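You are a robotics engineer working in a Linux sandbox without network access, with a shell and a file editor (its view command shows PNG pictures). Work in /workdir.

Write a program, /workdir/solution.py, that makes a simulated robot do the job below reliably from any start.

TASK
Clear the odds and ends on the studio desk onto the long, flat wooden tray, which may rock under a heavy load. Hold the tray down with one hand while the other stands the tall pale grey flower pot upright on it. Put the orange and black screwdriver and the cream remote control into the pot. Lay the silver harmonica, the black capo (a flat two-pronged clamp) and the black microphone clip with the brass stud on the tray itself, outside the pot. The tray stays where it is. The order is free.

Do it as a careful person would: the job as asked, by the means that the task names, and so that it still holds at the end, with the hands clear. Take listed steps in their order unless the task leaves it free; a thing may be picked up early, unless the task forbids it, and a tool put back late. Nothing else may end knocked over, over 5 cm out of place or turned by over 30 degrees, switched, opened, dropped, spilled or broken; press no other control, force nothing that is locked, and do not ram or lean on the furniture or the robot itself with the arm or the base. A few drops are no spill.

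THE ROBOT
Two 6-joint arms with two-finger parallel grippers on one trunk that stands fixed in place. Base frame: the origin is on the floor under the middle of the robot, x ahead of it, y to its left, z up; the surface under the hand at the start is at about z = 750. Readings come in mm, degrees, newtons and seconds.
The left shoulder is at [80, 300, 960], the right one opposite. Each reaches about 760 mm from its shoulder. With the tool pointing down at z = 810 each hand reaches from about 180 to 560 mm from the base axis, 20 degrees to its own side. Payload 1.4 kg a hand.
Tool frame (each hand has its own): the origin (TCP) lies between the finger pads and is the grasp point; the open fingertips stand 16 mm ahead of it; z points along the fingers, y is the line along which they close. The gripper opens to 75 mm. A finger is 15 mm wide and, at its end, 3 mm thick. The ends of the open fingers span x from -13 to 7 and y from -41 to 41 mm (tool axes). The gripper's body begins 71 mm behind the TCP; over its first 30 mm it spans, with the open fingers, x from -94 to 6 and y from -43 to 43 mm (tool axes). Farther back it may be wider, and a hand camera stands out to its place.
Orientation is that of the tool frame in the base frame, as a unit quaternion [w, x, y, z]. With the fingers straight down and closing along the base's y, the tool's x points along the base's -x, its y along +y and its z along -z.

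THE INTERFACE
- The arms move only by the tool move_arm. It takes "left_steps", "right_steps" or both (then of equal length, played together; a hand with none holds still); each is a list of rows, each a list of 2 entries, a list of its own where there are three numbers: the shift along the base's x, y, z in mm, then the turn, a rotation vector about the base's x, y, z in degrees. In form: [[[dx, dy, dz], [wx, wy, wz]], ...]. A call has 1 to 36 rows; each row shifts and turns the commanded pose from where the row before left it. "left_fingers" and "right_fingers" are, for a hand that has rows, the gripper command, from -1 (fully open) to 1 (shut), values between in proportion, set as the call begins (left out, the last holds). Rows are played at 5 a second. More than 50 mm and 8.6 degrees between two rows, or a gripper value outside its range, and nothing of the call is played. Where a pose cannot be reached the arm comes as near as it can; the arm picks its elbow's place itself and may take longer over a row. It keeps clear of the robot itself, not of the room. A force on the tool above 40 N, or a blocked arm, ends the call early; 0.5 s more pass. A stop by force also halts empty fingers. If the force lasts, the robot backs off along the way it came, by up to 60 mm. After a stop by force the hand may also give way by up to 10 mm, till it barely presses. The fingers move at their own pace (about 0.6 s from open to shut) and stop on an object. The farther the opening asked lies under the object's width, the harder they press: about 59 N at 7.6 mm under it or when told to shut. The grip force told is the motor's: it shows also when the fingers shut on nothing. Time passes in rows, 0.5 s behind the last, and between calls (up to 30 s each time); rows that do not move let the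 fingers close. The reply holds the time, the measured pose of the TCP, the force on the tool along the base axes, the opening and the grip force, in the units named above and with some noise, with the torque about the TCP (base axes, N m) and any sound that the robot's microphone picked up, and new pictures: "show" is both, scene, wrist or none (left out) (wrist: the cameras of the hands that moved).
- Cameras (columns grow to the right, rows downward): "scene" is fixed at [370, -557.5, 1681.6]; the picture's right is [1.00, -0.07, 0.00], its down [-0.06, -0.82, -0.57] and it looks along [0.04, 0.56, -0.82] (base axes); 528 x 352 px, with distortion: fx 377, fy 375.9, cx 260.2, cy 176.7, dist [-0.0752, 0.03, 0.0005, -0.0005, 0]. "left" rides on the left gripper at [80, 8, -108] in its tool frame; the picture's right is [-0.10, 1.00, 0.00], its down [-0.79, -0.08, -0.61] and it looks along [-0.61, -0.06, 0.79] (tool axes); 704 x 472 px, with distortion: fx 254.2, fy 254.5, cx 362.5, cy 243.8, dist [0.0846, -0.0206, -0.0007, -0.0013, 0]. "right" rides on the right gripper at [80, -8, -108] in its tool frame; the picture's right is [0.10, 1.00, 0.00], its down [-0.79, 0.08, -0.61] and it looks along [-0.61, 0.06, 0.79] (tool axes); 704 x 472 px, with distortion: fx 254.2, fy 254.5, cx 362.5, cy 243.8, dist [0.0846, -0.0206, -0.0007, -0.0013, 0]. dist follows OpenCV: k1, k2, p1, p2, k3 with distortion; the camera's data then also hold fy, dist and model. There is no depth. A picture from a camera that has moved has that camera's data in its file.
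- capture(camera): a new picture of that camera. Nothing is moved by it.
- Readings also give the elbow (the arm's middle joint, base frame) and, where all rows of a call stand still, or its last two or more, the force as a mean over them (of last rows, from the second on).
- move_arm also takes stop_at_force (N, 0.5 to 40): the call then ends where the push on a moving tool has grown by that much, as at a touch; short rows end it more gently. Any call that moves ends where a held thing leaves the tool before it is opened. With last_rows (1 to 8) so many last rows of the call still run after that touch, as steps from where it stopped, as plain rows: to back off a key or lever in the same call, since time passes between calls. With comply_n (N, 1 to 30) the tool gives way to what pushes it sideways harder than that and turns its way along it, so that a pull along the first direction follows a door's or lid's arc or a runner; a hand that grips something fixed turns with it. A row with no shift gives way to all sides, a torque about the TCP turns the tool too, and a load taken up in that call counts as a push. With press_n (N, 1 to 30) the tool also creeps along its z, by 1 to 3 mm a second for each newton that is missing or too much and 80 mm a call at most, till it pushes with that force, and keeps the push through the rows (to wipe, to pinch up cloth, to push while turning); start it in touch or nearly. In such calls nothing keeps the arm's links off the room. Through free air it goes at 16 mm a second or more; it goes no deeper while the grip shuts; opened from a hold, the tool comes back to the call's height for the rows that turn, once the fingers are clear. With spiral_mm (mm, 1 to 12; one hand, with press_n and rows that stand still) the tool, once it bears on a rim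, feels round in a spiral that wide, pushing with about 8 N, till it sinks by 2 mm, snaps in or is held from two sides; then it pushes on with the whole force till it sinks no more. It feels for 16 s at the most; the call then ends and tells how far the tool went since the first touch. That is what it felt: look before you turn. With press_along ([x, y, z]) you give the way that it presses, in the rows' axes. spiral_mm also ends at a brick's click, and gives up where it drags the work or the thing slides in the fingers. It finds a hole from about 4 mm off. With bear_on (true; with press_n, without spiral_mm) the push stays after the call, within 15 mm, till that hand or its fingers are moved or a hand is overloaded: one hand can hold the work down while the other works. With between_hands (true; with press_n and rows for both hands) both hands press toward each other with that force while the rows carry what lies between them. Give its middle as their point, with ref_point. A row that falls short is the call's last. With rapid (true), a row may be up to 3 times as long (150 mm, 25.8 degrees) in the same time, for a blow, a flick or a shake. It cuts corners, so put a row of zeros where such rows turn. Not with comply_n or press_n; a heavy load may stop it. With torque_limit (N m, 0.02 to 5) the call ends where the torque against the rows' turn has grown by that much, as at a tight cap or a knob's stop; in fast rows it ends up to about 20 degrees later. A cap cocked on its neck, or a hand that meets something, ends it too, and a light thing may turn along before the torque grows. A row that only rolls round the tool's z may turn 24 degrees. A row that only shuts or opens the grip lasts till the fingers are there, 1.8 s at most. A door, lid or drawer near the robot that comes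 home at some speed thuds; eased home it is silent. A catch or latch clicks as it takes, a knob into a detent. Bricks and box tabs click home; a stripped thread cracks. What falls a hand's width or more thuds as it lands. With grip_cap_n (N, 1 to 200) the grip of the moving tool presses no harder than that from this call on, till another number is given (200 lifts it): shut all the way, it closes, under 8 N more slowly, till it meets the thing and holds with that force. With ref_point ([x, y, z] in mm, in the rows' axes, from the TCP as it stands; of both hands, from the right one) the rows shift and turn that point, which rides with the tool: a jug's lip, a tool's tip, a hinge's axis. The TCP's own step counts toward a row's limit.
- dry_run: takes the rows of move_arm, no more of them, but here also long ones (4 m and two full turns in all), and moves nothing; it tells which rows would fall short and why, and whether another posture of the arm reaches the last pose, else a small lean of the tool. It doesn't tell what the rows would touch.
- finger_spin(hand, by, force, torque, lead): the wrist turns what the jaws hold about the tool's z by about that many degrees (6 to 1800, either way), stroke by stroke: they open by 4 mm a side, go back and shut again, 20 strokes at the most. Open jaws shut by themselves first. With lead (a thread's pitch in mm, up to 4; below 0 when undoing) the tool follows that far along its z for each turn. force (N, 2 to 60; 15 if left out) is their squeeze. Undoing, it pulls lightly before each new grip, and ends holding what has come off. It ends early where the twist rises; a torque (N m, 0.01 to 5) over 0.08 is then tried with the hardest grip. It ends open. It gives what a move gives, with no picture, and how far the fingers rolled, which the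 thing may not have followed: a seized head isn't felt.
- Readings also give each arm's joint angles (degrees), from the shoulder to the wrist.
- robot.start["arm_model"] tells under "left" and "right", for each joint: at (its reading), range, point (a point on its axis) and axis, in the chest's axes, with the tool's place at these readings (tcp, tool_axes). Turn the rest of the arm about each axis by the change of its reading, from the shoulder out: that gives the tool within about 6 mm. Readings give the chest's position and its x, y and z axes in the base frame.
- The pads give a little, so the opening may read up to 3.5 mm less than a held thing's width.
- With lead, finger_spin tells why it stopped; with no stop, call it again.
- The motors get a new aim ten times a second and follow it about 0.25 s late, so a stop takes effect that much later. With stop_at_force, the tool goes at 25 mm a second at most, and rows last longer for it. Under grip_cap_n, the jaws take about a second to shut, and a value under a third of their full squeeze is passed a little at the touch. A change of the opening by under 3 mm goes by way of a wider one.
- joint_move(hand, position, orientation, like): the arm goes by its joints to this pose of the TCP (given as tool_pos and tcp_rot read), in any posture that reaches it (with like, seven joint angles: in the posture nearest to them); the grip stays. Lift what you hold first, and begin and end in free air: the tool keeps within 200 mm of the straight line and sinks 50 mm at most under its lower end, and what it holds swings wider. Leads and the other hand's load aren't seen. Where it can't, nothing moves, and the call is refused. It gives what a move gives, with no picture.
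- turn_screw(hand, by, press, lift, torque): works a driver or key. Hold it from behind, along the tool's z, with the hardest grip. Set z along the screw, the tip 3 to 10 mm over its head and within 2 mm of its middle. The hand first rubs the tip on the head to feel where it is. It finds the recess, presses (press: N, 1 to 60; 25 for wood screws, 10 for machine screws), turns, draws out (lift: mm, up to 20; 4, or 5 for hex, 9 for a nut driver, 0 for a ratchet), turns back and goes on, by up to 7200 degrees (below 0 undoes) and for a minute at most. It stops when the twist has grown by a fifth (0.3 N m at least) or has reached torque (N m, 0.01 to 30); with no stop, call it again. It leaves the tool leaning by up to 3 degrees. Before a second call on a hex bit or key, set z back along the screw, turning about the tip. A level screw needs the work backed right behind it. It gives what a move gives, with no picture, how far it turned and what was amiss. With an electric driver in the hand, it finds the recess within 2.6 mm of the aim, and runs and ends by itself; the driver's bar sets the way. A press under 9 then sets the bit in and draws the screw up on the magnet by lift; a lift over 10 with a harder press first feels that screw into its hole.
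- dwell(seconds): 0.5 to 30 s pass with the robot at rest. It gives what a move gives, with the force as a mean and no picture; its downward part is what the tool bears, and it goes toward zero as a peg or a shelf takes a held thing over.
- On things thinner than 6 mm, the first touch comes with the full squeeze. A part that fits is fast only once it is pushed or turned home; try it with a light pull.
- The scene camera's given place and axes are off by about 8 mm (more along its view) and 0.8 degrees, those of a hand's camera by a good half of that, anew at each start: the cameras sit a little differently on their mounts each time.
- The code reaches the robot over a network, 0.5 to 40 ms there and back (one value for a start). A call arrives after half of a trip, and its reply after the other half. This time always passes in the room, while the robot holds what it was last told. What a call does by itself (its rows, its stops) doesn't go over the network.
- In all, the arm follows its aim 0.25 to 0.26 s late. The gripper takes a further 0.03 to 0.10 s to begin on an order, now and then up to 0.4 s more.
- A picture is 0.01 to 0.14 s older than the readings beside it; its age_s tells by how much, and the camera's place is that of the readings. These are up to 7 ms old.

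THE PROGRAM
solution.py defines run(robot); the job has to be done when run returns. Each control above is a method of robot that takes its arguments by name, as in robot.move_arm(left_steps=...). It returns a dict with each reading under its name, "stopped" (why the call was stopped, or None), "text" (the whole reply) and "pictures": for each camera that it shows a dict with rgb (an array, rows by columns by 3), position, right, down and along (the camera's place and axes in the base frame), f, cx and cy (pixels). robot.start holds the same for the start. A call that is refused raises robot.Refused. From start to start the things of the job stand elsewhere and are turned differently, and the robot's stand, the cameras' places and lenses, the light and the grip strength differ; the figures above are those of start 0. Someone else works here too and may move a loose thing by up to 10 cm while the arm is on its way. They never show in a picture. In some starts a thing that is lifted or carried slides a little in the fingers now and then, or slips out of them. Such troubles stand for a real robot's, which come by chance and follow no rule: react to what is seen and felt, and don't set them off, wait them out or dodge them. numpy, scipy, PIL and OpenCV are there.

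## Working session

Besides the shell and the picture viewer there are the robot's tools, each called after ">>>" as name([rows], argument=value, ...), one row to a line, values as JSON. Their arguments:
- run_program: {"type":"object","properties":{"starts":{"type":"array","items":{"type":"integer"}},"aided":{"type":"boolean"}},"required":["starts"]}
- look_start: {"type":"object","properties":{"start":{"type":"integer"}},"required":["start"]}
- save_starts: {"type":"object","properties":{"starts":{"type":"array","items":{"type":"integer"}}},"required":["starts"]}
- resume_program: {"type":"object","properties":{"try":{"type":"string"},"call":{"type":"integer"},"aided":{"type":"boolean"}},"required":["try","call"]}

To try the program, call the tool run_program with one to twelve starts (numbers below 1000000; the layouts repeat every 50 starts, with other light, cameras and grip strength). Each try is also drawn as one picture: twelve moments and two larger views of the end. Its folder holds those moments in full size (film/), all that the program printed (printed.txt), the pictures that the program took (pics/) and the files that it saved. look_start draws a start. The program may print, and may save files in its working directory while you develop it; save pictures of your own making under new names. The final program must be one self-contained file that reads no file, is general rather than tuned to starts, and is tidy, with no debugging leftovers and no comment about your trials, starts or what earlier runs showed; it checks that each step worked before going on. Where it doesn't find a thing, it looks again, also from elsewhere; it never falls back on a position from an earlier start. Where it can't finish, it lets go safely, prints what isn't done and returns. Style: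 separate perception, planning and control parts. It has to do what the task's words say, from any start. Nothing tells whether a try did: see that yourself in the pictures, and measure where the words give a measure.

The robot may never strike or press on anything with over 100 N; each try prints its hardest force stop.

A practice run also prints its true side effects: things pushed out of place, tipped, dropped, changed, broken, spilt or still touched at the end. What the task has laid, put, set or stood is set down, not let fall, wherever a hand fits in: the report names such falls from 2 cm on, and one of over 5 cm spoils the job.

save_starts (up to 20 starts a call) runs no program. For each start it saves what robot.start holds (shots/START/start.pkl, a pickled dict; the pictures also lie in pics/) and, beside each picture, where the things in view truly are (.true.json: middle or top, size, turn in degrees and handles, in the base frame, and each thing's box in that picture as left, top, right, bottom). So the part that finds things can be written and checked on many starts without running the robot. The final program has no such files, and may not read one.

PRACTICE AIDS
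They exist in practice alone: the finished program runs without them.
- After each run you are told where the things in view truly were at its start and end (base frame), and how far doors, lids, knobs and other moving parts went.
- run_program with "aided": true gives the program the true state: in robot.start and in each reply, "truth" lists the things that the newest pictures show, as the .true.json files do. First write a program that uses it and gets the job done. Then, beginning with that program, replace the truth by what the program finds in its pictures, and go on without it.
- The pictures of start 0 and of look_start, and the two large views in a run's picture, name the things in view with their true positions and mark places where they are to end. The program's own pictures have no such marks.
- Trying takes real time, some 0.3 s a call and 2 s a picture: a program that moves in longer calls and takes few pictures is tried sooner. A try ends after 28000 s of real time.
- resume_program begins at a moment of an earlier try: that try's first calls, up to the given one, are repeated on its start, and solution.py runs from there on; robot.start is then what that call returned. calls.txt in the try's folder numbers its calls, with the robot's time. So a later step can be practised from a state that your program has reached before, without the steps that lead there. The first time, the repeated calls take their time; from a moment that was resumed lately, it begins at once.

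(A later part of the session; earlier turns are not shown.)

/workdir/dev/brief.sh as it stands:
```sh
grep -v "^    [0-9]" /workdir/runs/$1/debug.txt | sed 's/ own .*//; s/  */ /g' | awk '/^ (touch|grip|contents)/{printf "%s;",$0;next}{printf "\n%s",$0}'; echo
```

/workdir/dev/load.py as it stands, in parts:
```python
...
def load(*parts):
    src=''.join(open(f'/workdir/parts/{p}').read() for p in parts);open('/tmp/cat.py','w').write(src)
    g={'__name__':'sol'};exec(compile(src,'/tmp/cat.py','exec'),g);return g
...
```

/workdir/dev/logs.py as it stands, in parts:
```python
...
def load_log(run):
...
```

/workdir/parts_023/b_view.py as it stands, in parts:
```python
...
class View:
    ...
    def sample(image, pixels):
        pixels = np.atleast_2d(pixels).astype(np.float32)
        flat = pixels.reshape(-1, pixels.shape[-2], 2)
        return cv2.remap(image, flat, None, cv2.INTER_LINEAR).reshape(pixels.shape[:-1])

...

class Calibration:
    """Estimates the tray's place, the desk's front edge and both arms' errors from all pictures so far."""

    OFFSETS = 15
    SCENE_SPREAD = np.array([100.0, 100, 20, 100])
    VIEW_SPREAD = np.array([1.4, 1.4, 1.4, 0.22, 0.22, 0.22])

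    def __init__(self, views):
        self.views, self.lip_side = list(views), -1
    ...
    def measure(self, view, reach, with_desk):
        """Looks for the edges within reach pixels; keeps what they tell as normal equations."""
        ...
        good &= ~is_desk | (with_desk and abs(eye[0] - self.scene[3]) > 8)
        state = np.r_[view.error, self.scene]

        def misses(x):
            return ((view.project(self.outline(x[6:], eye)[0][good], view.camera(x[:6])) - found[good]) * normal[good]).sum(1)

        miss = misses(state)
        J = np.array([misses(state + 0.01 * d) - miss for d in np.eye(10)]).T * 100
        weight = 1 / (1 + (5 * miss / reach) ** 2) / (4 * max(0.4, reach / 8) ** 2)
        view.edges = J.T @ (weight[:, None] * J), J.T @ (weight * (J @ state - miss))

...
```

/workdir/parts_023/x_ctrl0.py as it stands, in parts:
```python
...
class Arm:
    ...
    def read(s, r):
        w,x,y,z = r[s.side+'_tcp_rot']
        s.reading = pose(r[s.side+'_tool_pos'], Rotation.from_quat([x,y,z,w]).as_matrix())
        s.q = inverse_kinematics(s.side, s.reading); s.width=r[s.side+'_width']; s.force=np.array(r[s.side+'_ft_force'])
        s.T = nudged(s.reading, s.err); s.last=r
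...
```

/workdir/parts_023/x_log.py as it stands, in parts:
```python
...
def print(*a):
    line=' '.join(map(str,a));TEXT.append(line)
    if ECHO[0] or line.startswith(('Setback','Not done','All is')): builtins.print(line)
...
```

View /workdir/runs/023_start82/film.png

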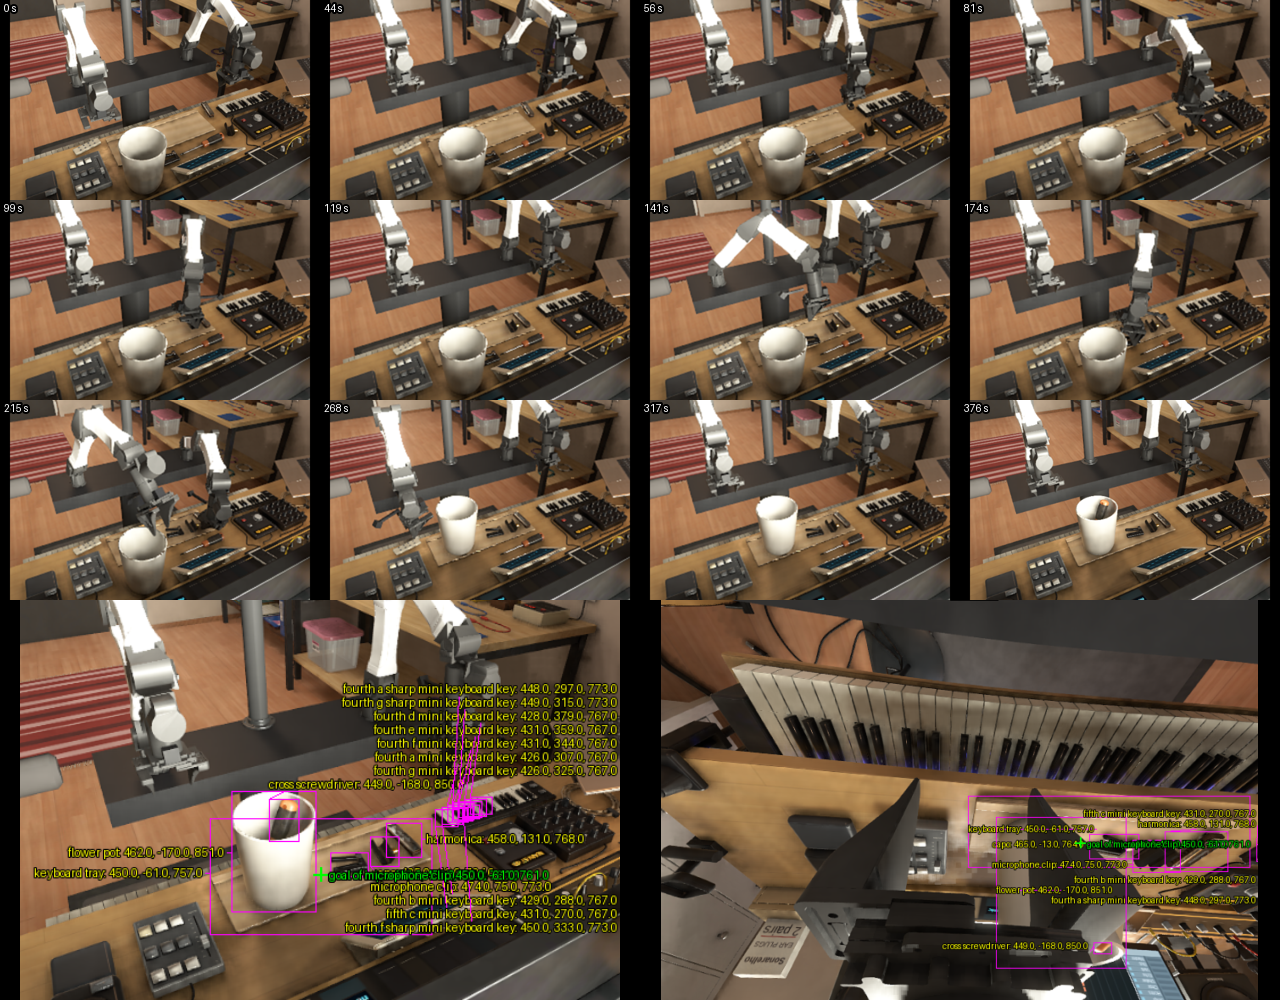

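```bash
cd /workdir && for d in runs/0{15,16,17,18,20,21,22,23}_*; do if grep -q Setback $d/printed.txt 2>/dev/null; then echo "== $d"; sh dev/brief.sh $(basename $d) | grep -B2 -A1 "^Setback" | cut -c1-170 | grep -v '^--' | head -8; fi; done 2>/dev/null | head -120; cat parts/x_log.py
```

```text
== runs/015_start1
 find harmonica [407.9 193.5 162.9] q0.68 v0 pic 11
 !! 13 stopped in row 12 (left hand): the force on the tool passed its limit at 40 N (the readings are from after the stop); the commanded pose is now the measured one []
Setback: stopped in row 12 (left hand): the force on the tool passed its limit at 40 N (the readings are from after the stop); the commanded pose is now the measured one
 find harmonica [402.7 199.4 161.3] q0.71 v0 pic 17
plan harmonica -110.0 left 2.6 w28 o58 skew0 [397 201 769 y-18 l12 t-4] 2.6s
 find harmonica [405.9 197.7 162.6] q0.68 v0 pic 18 touch 8.5;
Setback: the fingers met something on the way down
 find harmonica [392.8 206.5 162. ] q0.75 v0 pic 24
== runs/015_start10
plan capo -110.0 right 1.2 w9 o30 skew0 [552 -63 770 y76 l6 t-12] 0.8s
 find capo [580.3 -42.2 -2.4] q0.82 v0 pic 23 touch 2.3; grip 8.2 of 9;
Setback: the capo slipped out
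 !! 28 stopped in row 1 (right hand): the held thing left the tool; the commanded pose is now the measured one []
Setback: stopped in row 1 (right hand): the held thing left the tool; the commanded pose is now the measured one
Setback: there is no free way for the right arm
Setback: there is no free way for the right arm
Setback: there is no free way for the right arm
== runs/015_start25
 find capo [527.2 -95.5 -1.1] q0.90 v0 pic 32 touch 1.8; grip 44.8 of 43;
 !! 36 stopped in row 10 (left hand): the held thing left the tool; the commanded pose is now the measured one []
Setback: stopped in row 10 (left hand): the held thing left the tool; the commanded pose is now the measured one
 find capo [ 519. -131. 36.8] q0.85 v0 pic 41
 find capo [ 518.2 -128.7 36.8] q0.89 v0 pic 43 touch 0.3; grip 42.6 of 43;
 !! 47 stopped in row 9 (left hand): the held thing left the tool; the commanded pose is now the measured one []
Setback: stopped in row 9 (left hand): the held thing left the tool; the commanded pose is now the measured one
 find capo [ 527.6 -130.1 28.9] q0.84 v0 pic 52
== runs/015_start36
plan clip -110.0 left 1.7 w52 o75 skew-10 [651 214 775 y-117 l-11 t16] 0.6s
 find clip [656.2 209.5 256.6] q0.88 v0 pic 8 touch 10.4;
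Setback: the fingers met something on the way down
 find clip [657.1 212.1 258. ] q0.88 v0 pic 14
plan clip -110.0 left 1.8 w52 o75 skew0 [648 218 778 y-101 l-12 t20] 1.6s
 find clip [658.1 213.5 256.6] q0.89 v0 pic 15 touch 11.8;
Setback: the fingers met something on the way down
 find clip [656.7 211.9 256. ] q0.87 v0 pic 21
== runs/015_start39
plan capo -110.0 left 0.8 w9 o30 skew0 [605 -9 771 y77 l-12 t-24] 0.6s
 find capo [625.7 -0.7 -1.6] q0.83 v0 pic 20 touch 4.3;
Setback: the fingers did not shut on the capo
 find capo [588.3 58.6 331.8] q0.66 v1 pic 28
 find pot [ 675.5 -119. 0. ] q0.74 v0 pic 61 grip 11.7 of 9;
 !! 65 stopped in row 12 (right hand): the held thing left the tool; the commanded pose is now the measured one []
Setback: stopped in row 12 (right hand): the held thing left the tool; the commanded pose is now the measured one
 find pot [ 627. -147. 0.] q0.80 v0 pic 72
== runs/015_start44
 find harmonica [407.3 315. 182.6] q0.81 v0 pic 8 touch 0.7;
 !! 11 stopped in row 1 (left hand): the force on the tool passed its limit at 40 N (the readings are from after the stop); the commanded pose is now the measured one []
Setback: stopped in row 1 (left hand): the force on the tool passed its limit at 40 N (the readings are from after the stop); the commanded pose is now the measured one
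 find harmonica [405.1 317.2 182.6] q0.83 v0 pic 15
== runs/017_start60
plan harmonica -110.0 left -0.4 w28 o58 skew-10 [359 311 780 y77 l17 t-28] 2.2s
 find harmonica [368.4 343.9 87.3] q0.56 v0 pic 12
Setback: nothing was felt where the surface should be
 find harmonica [371.3 342.3 87.3] q0.75 v0 pic 20
plan harmonica -110.0 left -0.0 w28 o58 skew-10 [362 309 777 y77 l0 t-24] 1.9s
 find harmonica [369. 343.9 87.3] q0.58 v0 pic 21
Setback: nothing was felt where the surface should be
 find harmonica [372. 341.8 89.3] q0.72 v0 pic 29
== runs/017_start75
plan remote -110.0 right 2.3 w34 o48 skew0 [337 -352 767 y75 l0 t-4] 13.3s
 find remote [ 332.4 -376.7 75. ] q0.93 v0 pic 67 touch 10.1;
Setback: the fingers met something on the way down to the remote
 find pot [ 421.5 -165.8 0. ] q0.82 v0 pic 73 contents 0.000 0.005;
== runs/017_start86
plan remote -110.0 right 2.7 w34 o60 skew-10 [433 -328 769 y80 l12 t-4] 9.1s
 find remote [ 433.2 -364.3 90.1] q0.76 v0 pic 67 touch -1.6;
Setback: the fingers did not shut on the remote
 find pot [ 515.9 -171.4 0. ] q0.79 v0 pic 75 contents 0.000 0.004;
 find remote [ 458. -422.8 88.3] q0.80 v0 pic 77
plan remote -110.0 None 10.0s
Setback: no hand can take the remote to its place
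 find pot [ 516.6 -169.4 0. ] q0.69 v0 pic 78 contents 0.000 0.004;
== runs/018_start52
 find pot [ 572.9 -121.1 0. ] q0.70 v0 pic 60 grip 9.3 of 9;
 !! 66 stopped in row 9 (right hand): the held thing left the tool; the commanded pose is now the measured one []
Setback: stopped in row 9 (right hand): the held thing left the tool; the commanded pose is now the measured one
 find pot [535.9 -83.5 0. ] q0.77 v0 pic 73
== runs/018_start56
plan remote -110.0 right 2.6 w34 o60 skew0 [376 -387 767 y-106 l24 t0] 13.5s
 find remote [ 386.6 -353.2 73.2] q0.00 v0 pic 80
Setback: the remote is no longer where it was
 find pot [ 471.1 -166.1 0. ] q0.64 v0 pic 81 contents 0.000 0.010;
plan remote -110.0 right 2.5 w34 o60 skew0 [378 -387 767 y-106 l24 t0] 17.1s
 find remote [ 388.6 -353.3 73.8] q0.00 v0 pic 84
Setback: the remote is no longer where it was
 find pot [ 470.8 -164.6 0. ] q0.65 v0 pic 85 contents 0.000 0.007;
== runs/018_start57
 find screwdriver [582. 42.2 269.5] q0.78 v0 pic 95 touch 1.7; grip 32.7 of 32;
 !! 103 stopped in row 7 (left hand): the held thing left the tool; the commanded pose is now the measured one []
Setback: stopped in row 7 (left hand): the held thing left the tool; the commanded pose is now the measured one
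 find pot [ 471.6 -172.6 0. ] q0.68 v0 pic 108 contents 0.000 0.154;
== runs/018_start62
plan remote -110.0 right 2.9 w34 o60 skew0 [410 -373 767 y-65 l36 t0] 3.6s
 find remote [ 431.9 -418.6 114.7] q0.81 v0 pic 79 touch -0.5; grip 32.8 of 34;
Setback: the remote slipped out
 !! 86 stopped in row 2 (right hand): the held thing left the tool; the commanded pose is now the measured one []
Setback: stopped in row 2 (right hand): the held thing left the tool; the commanded pose is now the measured one
 find pot [ 521.4 -114.4 0. ] q0.77 v0 pic 90 contents 0.000 0.005;
== runs/018_start63
 find remote [ 369.4 -434.4 91.1] q0.87 v0 pic 79 touch -1.0; grip 44.0 of 34;
 !! 85 stopped in row 4 (right hand): the force on the tool passed its limit at 40 N (the readings are from after the stop); the commanded pose is now the measured one []
Setback: stopped in row 4 (right hand): the force on the tool passed its limit at 40 N (the readings are from after the stop); the commanded pose is now the measured one 
 find pot [ 462.5 -168.5 0. ] q0.89 v0 pic 93 contents 0.000 0.001;
== runs/021_start160
plan harmonica (-110, 2.2) left 0.3 w28 o38 skew0 [369 320 768 y89 l24 t4] 12.2s
 find harmonica [368.5 355.2 87.3] q0.52 v0 pic 11
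Setback: the harmonica is no longer where it was
 find harmonica [368.9 340.1 86. ] q0.72 v0 pic 12
== runs/021_start54
plan harmonica (-110, 2.2) left 1.6 w28 o46 skew0 [439 293 768 y0 l12 t-4] 5.3s
 find harmonica [448.1 292.9 175.9] q0.73 v0 pic 40 touch 2.2; grip 27.5 of 28;
Setback: there is no room for the harmonica touch 2.0;
 find harmonica [448.2 294.9 -4. ] q0.77 v0 pic 55
== runs/021_start93
plan screwdriver (-110, 2.2) left 2.1 w32 o58 skew0 [629 224 778 y87 l-24 t-24] 3.5s
 find screwdriver [630.9 141.3 269.1] q0.72 v0 pic 97 touch 3.0; grip 32.7 of 32;
Setback: the screwdriver is caught on the pot's rim touch 1.8;
 find pot [516.4 -61.9 0. ] q0.76 v0 pic 118 contents 0.000 0.125;
== runs/022_start53


# ---- development only ----
import pickle, time, traceback
np.set_printoptions(precision=1, suppress=True, linewidth=200)
LOG = []
import builtins
TEXT=[]
def print(*a):
    line=' '.join(map(str,a));TEXT.append(line)
    if ECHO[0] or line.startswith(('Setback','Not done','All is')): builtins.print(line)
ECHO=[False]
def describe(T):
    R=T[:3,:3];tilt=np.degrees(np.arcsin(R[2,1]));yaw=np.degrees(np.arctan2(-R[0,1],R[1,1]));M=(turn(2,yaw)@turn(0,tilt)).T@R
    return '[%d %d %d y%d l%d t%d]'%(*T[:3,3],yaw,np.degrees(np.arctan2(M[0,2],-M[2,2])),tilt)
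TAG=['']
TN={'pot':'flower pot','screwdriver':'cross screwdriver','remote':'remote control','capo':'capo','clip':'microphone clip','harmonica':'harmonica'}
class Proxy:
    def __init__(s, r): s.r=r; s.start=r.start; s.Refused=r.Refused; LOG.append(('start', r.start))
    def move_arm(s, **k):
        if EXTRA[0] and getattr(s.r,'replay',0) is not True: k['show']='wrist'
        r=s.r.move_arm(**k); r['_args']=k; LOG.append((TAG[0], r))
        snd=[l for l in r['text'].split('\n') if 'sound' in l.lower() or 'short' in l.lower()]
        if snd or r['stopped']: print('    !!', len(LOG)-1, r['stopped'], snd)
        return r
def wrap(cls, name, after):
    f=getattr(cls,name)
    def g(self,*a,**k):
        old=TAG[0]
        if cls is Job: TAG[0]=name
        try: out=f(self,*a,**k)
        finally: TAG[0]=old
        after(self,out,*a,**k); return out
    setattr(cls,name,g)
def _f(self,out,joints,speeds,**k):
    e=twist_between(forward_kinematics(self.side,joints[-1]),self.reading)
    print('   ',len(LOG)-1,TAG[0],self.side[0],'t%.0f'%self.reply['time_s'],describe(self.pose if self.calibration else self.reading),'e',e,'w',self.width,'b',(self.bias*10).round().astype(int))
wrap(Arm,'follow',_f)
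wrap(Arm,'touch_down',lambda s,o,*a,**k:print('  touch %.1f'%o))
wrap(Arm,'grip',lambda s,o,g:print('  grip',s.width,'of',g.width))
def _t(t): return '%s %s q%.2f v%d'%(t.name,t.place,t.quality,[x is t.parts for x in SHAPES[t.name]].index(True))
wrap(Desk,'match',lambda s,o,n,si:print('  find',_t(o),*(['pic',len(LOG)-1,'own',si[0].view.own_error] if len(si)==1 and si[0] is not True else [])))
_pc=pot_contents
def pot_contents(*a):
    o=_pc(*a);print('  contents %.3f %.3f'%o);return o
wrap(Job,'__init__',lambda s,o,r:print('tray',s.desk.calibration.scene,s.desk.calibration.lip_side))
for n in('approach','pick_up','hold_tray','release_tray','set_down','lower_into_pot','transfer','look_into_pot','recover','park','seek'): wrap(Job,n,lambda *a,**k:None)
_plan=plan_transfer
def plan_transfer(desk,name,*a,**k):
    t0=time.time();p=_plan(desk,name,*a,**k);g=p and p[0]
    if TAG[0]=='approach' or not p: print('plan' if TAG[0] else ' (ahead)',name,tuple(a[0]),g and '%s %.1f w%d o%d skew%d %s'%(g.side,g.score,g.width,g.opening,g.skew,describe(g.pose)),'%.1fs'%(time.time()-t0))
    return p
EXTRA=[False]
_ch=Arm.check_hold
def check_hold(self):
    if self.holds() and TAG[0] in('pick_up','transfer'):
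        EXTRA[0]=True
        try: self.send([STILL])
        finally: EXTRA[0]=False
        self.reply['_hand']=(self.held.thing.name,[x is self.held.thing.parts for x in SHAPES[self.held.thing.name]].index(True),self.held.in_hand,self.pose)
    _ch(self)
Arm.check_hold=check_hold
_run=run
def run(robot):
    ECHO[0]=(getattr(robot,'replay',None) is True)
    try: _run(Proxy(robot))
    finally:
        if not (getattr(robot,'replay',None) is True):
            for _,r in LOG:
                r.get('pictures',{}).pop('scene',None)
                for p in r.get('pictures',{}).values(): p.pop('rgb',None)
            open('debug.txt','w').write('\n'.join(TEXT)+'\n')
            pickle.dump(LOG,open('log.pkl','wb'))
```

```bash
cd /workdir && diff -rq parts parts_023; cmp solution.py runs/023_start85/solution.py && echo same; for r in 015_start39 018_start52; do echo == $r; sh dev/brief.sh $r | grep -A6 "find pot.*grip" | cut -c1-200 | head -12; tail -1 runs/$r/printed.txt; done; python3 -m pyflakes solution.py 2>&1 | head; python3 -c "import pycodestyle" 2>&1; awk '{print length}' parts/[a-g]_*.py | sort -n | tail -5; cat parts/[a-g]_*.py | awk 'length>120' | wc -l;  cat parts/[a-g]_*.py | awk 'length>140' | wc -l
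```

```text
same
== 015_start39
 find pot [ 675.5 -119. 0. ] q0.74 v0 pic 61 grip 11.7 of 9;
 !! 65 stopped in row 12 (right hand): the held thing left the tool; the commanded pose is now the measured one []
Setback: stopped in row 12 (right hand): the held thing left the tool; the commanded pose is now the measured one
 find pot [ 627. -147. 0.] q0.80 v0 pic 72
plan pot -140.0 right 1.8 w9 o52 skew0 [638 -214 915 y10 l42 t0] 1.2s touch 2.3;
 find pot [ 627. -144. 0.] q0.78 v0 pic 78 grip 9.6 of 9; touch 4.6;
 find pot [ 476.6 -124.1 0. ] q0.64 v0 pic 88
plan remote -140.0 right 2.0 w34 o48 skew0 [413 -276 768 y110 l12 t-4] 7.0s
 find remote [ 427.6 -312.2 109.6] q0.75 v0 pic 92 touch -3.2; grip 37.6 of 34;
 find pot [ 475.6 -123.6 0. ] q0.93 v0 pic 103
plan screwdriver -140.0 left 2.0 w32 o58 skew0 [630 149 777 y-85 l12 t20] 2.4s
 find screwdriver [632.6 222.3 93.7] q0.83 v0 pic 105
All is done.
== 018_start52
 find pot [ 572.9 -121.1 0. ] q0.70 v0 pic 60 grip 9.3 of 9;
 !! 66 stopped in row 9 (right hand): the held thing left the tool; the commanded pose is now the measured one []
Setback: stopped in row 9 (right hand): the held thing left the tool; the commanded pose is now the measured one
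 find pot [535.9 -83.5 0. ] q0.77 v0 pic 73
plan pot -110.0 right 1.8 w9 o52 skew0 [553 -150 915 y14 l42 t0] 1.0s touch 2.2;
 find pot [537.7 -80. 0. ] q0.68 v0 pic 79 grip 9.0 of 9; touch -1.7;
 find pot [408.4 -70.2 0. ] q0.73 v0 pic 95 contents 0.000 0.001;
plan remote -110.0 right 2.9 w34 o60 skew0 [318 -330 767 y-81 l29 t0] 6.9s
 find remote [ 327.7 -383.1 98.4] q0.86 v0 pic 96 touch -1.2; grip 33.0 of 34;
 find pot [408.1 -68.5 0. ] q0.76 v0 pic 110 contents 0.000 0.114;
plan screwdriver -110.0 left 2.6 w32 o58 skew0 [527 219 771 y88 l-24 t-8] 20.1s
 find screwdriver [529. 141.8 269.3] q0.77 v0 pic 112 touch -0.3; grip 34.0 of 32;
All is done.
python3.13: No module named pyflakes
Traceback (most recent call last):
  File "<string>", line 1, in <module>
    import pycodestyle
ModuleNotFoundError: No module named 'pycodestyle'
149
151
151
153
156
97
18
```

```bash
cd /workdir && export OMP_NUM_THREADS=1 OPENBLAS_NUM_THREADS=1 && cat dev/logs.py dev/replay.py | head -70; cat > dev/holdcheck.py <<'EOF'
import pickle, sys, glob, numpy as np
for d in sorted(glob.glob('/workdir/runs/02[23]_*')):
    log = pickle.load(open(d + '/log.pkl', 'rb'))
    k0 = [k for k, (t, r) in enumerate(log) if r.get('_args', {}).get('bear_on')][-1]
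    side = 'left' if 'left_steps' in log[k0][1]['_args'] else 'right'
    k1 = next(k for k in range(k0 + 1, len(log)) if side + '_steps' in log[k][1]['_args'])
    f = np.array([log[k][1][side + '_ft_force'][2] for k in range(k0, k1)])
    z = np.array([log[k][1][side + '_tool_pos'][2] for k in range(k0, k1)])
    print(d.split('/')[-1], side, 'before %.1f' % log[k0 - 1][1][side + '_ft_force'][2], 'held min %.1f max %.1f' % (f.min(), f.max()), 'dz %.1f' % np.ptp(z), 'calls', k1 - k0)
print(log[k0][1]['text'][:600])
EOF
python3 dev/holdcheck.py; grep -h "find tablet" runs/0{18,20,21,22,23}_*/debug.txt | sed 's/.* q//; s/ .*//' | sort | uniq -c | head -8
```

```text
import pickle,glob,json,cv2,numpy as np
def load_log(run):
    if not run.startswith(('runs','/')): run=glob.glob('/workdir/runs/%s_*'%run)[0]
    log=pickle.load(open(run+'/log.pkl','rb'))
    for side in('left','right'):
        files=sorted(glob.glob(run+'/pics/*_%s.png'%side))
        for _,r in log:
            p=r.get('pictures',{}).get(side)
            if p is not None and 'rgb' not in p:
                f=files.pop(0);p['rgb']=np.ascontiguousarray(cv2.imread(f)[:,:,::-1])
    return log
# feeds a try's recorded replies to the program, to look at its decisions again
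import sys,runpy,pickle,numpy as np
sys.path.insert(0,'/workdir/dev')
from logs import load_log
class End(BaseException): pass
class Replay:
    replay=True;Refused=KeyError
    def __init__(s,log,n): s.log=log[:n];s.start=log[0][1];s.k=0
    def move_arm(s,**k):
        s.k+=1
        if s.k>=len(s.log): raise End
        return s.log[s.k][1]
def replay(run,n=None,file='/workdir/solution.py'):
    g={'__name__':'sol'};exec(compile(open(file).read(),file,'exec'),g);J=g['Job'];init=J.__init__;jobs=[]
    def hook(s,r): jobs.append(s);init(s,r)
    J.__init__=hook
    try: g['run'](Replay(load_log(run),n))
    except End: pass
    return g,jobs[0]
if __name__=='__main__': replay(sys.argv[1],int(sys.argv[2]) if len(sys.argv)>2 else None)
022_start53 left before 2.8 held min 7.3 max 11.4 dz 0.2 calls 14
022_start64 left before 4.1 held min 7.9 max 11.0 dz 0.5 calls 14
022_start65 left before 4.2 held min 7.8 max 12.5 dz 0.7 calls 15
022_start66 left before 6.2 held min 8.8 max 10.8 dz 0.2 calls 14
022_start67 left before 5.4 held min 8.7 max 12.4 dz 0.5 calls 14
022_start68 left before 5.4 held min 9.3 max 11.7 dz 0.3 calls 14
022_start69 left before 6.2 held min 8.7 max 11.4 dz 0.2 calls 14
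022_start70 left before 4.3 held min 7.8 max 11.3 dz 0.6 calls 14
022_start71 left before 1.0 held min 5.9 max 11.9 dz 0.4 calls 14
022_start72 left before 4.0 held min 6.9 max 11.5 dz 0.3 calls 14
022_start91 left before 6.0 held min 8.6 max 12.0 dz 0.5 calls 14
022_start98 left before 3.4 held min 6.4 max 12.1 dz 0.6 calls 14
023_start116 left before 5.9 held min 9.3 max 12.3 dz 0.3 calls 14
023_start117 left before 5.1 held min 7.8 max 11.6 dz 0.5 calls 14
023_start74 left before 4.6 held min 8.2 max 11.2 dz 0.5 calls 14
023_start76 left before 4.6 held min 8.2 max 11.4 dz 0.2 calls 14
023_start77 left before 5.1 held min 7.7 max 12.0 dz 0.5 calls 14
023_start79 left before 3.5 held min 6.8 max 11.2 dz 1.0 calls 14
023_start80 left before 3.2 held min 7.1 max 11.3 dz 0.7 calls 14
023_start81 left before 4.4 held min 8.4 max 11.1 dz 0.6 calls 14
023_start82 left before 3.2 held min 7.0 max 11.5 dz 0.9 calls 14
023_start83 left before 5.3 held min 7.1 max 11.8 dz 0.7 calls 14
023_start84 left before 4.7 held min 8.7 max 12.0 dz 0.1 calls 14
023_start85 left before 4.7 held min 8.2 max 11.4 dz 0.6 calls 14
time_s: 162.8
left_tool_pos: [456.7, 150.2, 773.7]
left_tcp_rot: [-0.016, -0.045, 0.999, 0.001]
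left_ft_force: [-1.2, 0.3, 8.2]
left_mean force: [-1.52, 0.94, 7.7]
left_still pressing with: 8
left_wrist_torque: [0.04, -0.04, 0.05]
left_width: 0.0
left_grasp_force: 39.8
left_joint angles: [18.2, 55.7, 0.0, 70.6, 55.5, 89.5, 23.2]
left_elbow: [285.1, 228.5, 1111.1]
right_tool_pos: [232.1, -299.3, 918.4]
right_tcp_rot: [0.036, 0.005, 0.999, 0.008]
right_ft_force: [-0.6, 0.5, 0.6]
right_mean force: [0.88, -0.1, 0.0]
right_wrist_torque: [-0.05, 0.0, -0.06]
right_width: 75.1
right_grasp_force: 0.0
r
      1 0.85
      1 0.88
      2 0.89
      1 0.90
      5 0.91
      1 0.92
      8 0.93
     13 0.94
```

```bash
cd /workdir && export OMP_NUM_THREADS=1 OPENBLAS_NUM_THREADS=1 && cat > dev/h2.py <<'EOF'
import pickle, glob
for d in sorted(glob.glob('/workdir/runs/0[12]*_*'))[::9]:
    try: log = pickle.load(open(d + '/log.pkl', 'rb'))
    except Exception: continue
    print(d.split('/')[-1], [(k, t[:4], r['left_still pressing with']) for k, (t, r) in enumerate(log) if 'left_still pressing with' in r])
EOF
python3 dev/h2.py | cut -c1-420
cat > dev/trayfit.py <<'EOF'
import sys, glob, numpy as np
sys.path.insert(0, '/workdir/dev')
from logs import load_log
src = ''.join(open(f).read() for f in sorted(glob.glob('/workdir/parts/[a-g]_*.py')))
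src = src.replace("        weight = 1 / (1 + (5 * miss / reach)", "        view.stat = ((abs(miss) < 1) & ~is_desk[good]).sum(), ((view.sample(view.usable, pixels) > 0.9) & ~is_desk).sum()\n        weight = 1 / (1 + (5 * miss / reach)")
g = {'__name__': 'sol'}; exec(src, g)
for d in sorted(glob.glob('/workdir/runs/02[123]_*'))[::2]:
    log = load_log(d)
    views = [g['View'](log[0][1], s) for s in ('left', 'right')]
    for t, r in log[1:12]:
        for s in ('left', 'right'):
            if s in r.get('pictures', {}) and len(views) < 8: views.append(g['View'](r, s))
    c = g['Calibration'](views)
    def share():
        return [round(sum(v.stat[0] for v in views if v.side == s) / sum(v.stat[1] for v in views if v.side == s), 2) for s in ('left', 'right')]
    good = share()
    c.scene = c.scene + [25, 30, 3, 0]
    for v in views: c.measure(v, 3, True)
    print(d.split('/')[-1], good, 'off', share(), flush=True)
EOF
python3 dev/trayfit.py
```

```text
010_start5 []
014_start1 []
015_start44 [(55, 'hold', 8), (56, 'appr', 8), (57, 'pick', 8), (58, 'pick', 8), (59, 'pick', 8), (60, 'tran', 8), (61, 'set_', 8), (62, 'set_', 8), (63, 'set_', 8), (64, 'set_', 8), (65, 'set_', 8), (66, 'set_', 8)]
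018_start57 [(61, 'hold', 8), (62, 'appr', 8), (63, 'pick', 8), (64, 'pick', 8), (65, 'pick', 8), (66, 'pick', 8), (67, 'pick', 8), (68, 'tran', 8), (69, 'tran', 8), (70, 'set_', 8), (71, 'set_', 8), (72, 'set_', 8), (73, 'set_', 8), (74, 'set_', 8)]
021_start59 [(59, 'hold', 8), (60, 'appr', 8), (61, 'pick', 8), (62, 'pick', 8), (63, 'pick', 8), (64, 'pick', 8), (65, 'pick', 8), (66, 'tran', 8), (67, 'tran', 8), (68, 'set_', 8), (69, 'set_', 8), (70, 'set_', 8), (71, 'set_', 8), (72, 'set_', 8)]
022_start67 [(70, 'hold', 8), (71, 'appr', 8), (72, 'pick', 8), (73, 'pick', 8), (74, 'pick', 8), (75, 'pick', 8), (76, 'pick', 8), (77, 'tran', 8), (78, 'tran', 8), (79, 'set_', 8), (80, 'set_', 8), (81, 'set_', 8), (82, 'set_', 8), (83, 'set_', 8)]
023_start117 [(61, 'hold', 8), (62, 'appr', 8), (63, 'pick', 8), (64, 'pick', 8), (65, 'pick', 8), (66, 'pick', 8), (67, 'pick', 8), (68, 'tran', 8), (69, 'tran', 8), (70, 'set_', 8), (71, 'set_', 8), (72, 'set_', 8), (73, 'set_', 8), (74, 'set_', 8)]
023_start84 [(59, 'hold', 8), (60, 'appr', 8), (61, 'pick', 8), (62, 'pick', 8), (63, 'pick', 8), (64, 'pick', 8), (65, 'pick', 8), (66, 'tran', 8), (67, 'tran', 8), (68, 'set_', 8), (69, 'set_', 8), (70, 'set_', 8), (71, 'set_', 8), (72, 'set_', 8)]
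021_start106 [np.float64(0.96), np.float64(0.81)] off [np.float64(0.01), np.float64(0.0)]
021_start54 [np.float64(0.61), np.float64(0.76)] off [np.float64(0.01), np.float64(0.0)]
021_start73 [np.float64(1.0), np.float64(0.99)] off [np.float64(0.0), np.float64(0.0)]
021_start93 [np.float64(0.65), np.float64(0.86)] off [np.float64(0.01), np.float64(0.0)]
022_start53 [np.float64(1.0), np.float64(0.99)] off [np.float64(0.0), np.float64(0.0)]
022_start65 [np.float64(0.86), np.float64(0.92)] off [np.float64(0.0), np.float64(0.0)]
022_start67 [np.float64(0.99), np.float64(0.85)] off [np.float64(0.0), np.float64(0.0)]
022_start69 [np.float64(1.0), np.float64(1.0)] off [np.float64(0.0), np.float64(0.0)]
022_start71 [np.float64(0.68), np.float64(0.78)] off [np.float64(0.01), np.float64(0.0)]
022_start91 [np.float64(1.0), np.float64(1.0)] off [np.float64(0.0), np.float64(0.0)]
023_start116 [np.float64(0.98), np.float64(0.97)] off [np.float64(0.0), np.float64(0.0)]
023_start74 [np.float64(0.88), np.float64(0.9)] off [np.float64(0.0), np.float64(0.0)]
023_start77 [np.float64(0.99), np.float64(1.0)] off [np.float64(0.0), np.float64(0.0)]
023_start80 [np.float64(0.97), np.float64(0.98)] off [np.float64(0.0), np.float64(0.0)]
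023_start82 [np.float64(0.98), np.float64(0.98)] off [np.float64(0.0), np.float64(0.0)]
023_start84 [np.float64(0.96), np.float64(0.92)] off [np.float64(0.0), np.float64(0.0)]
```

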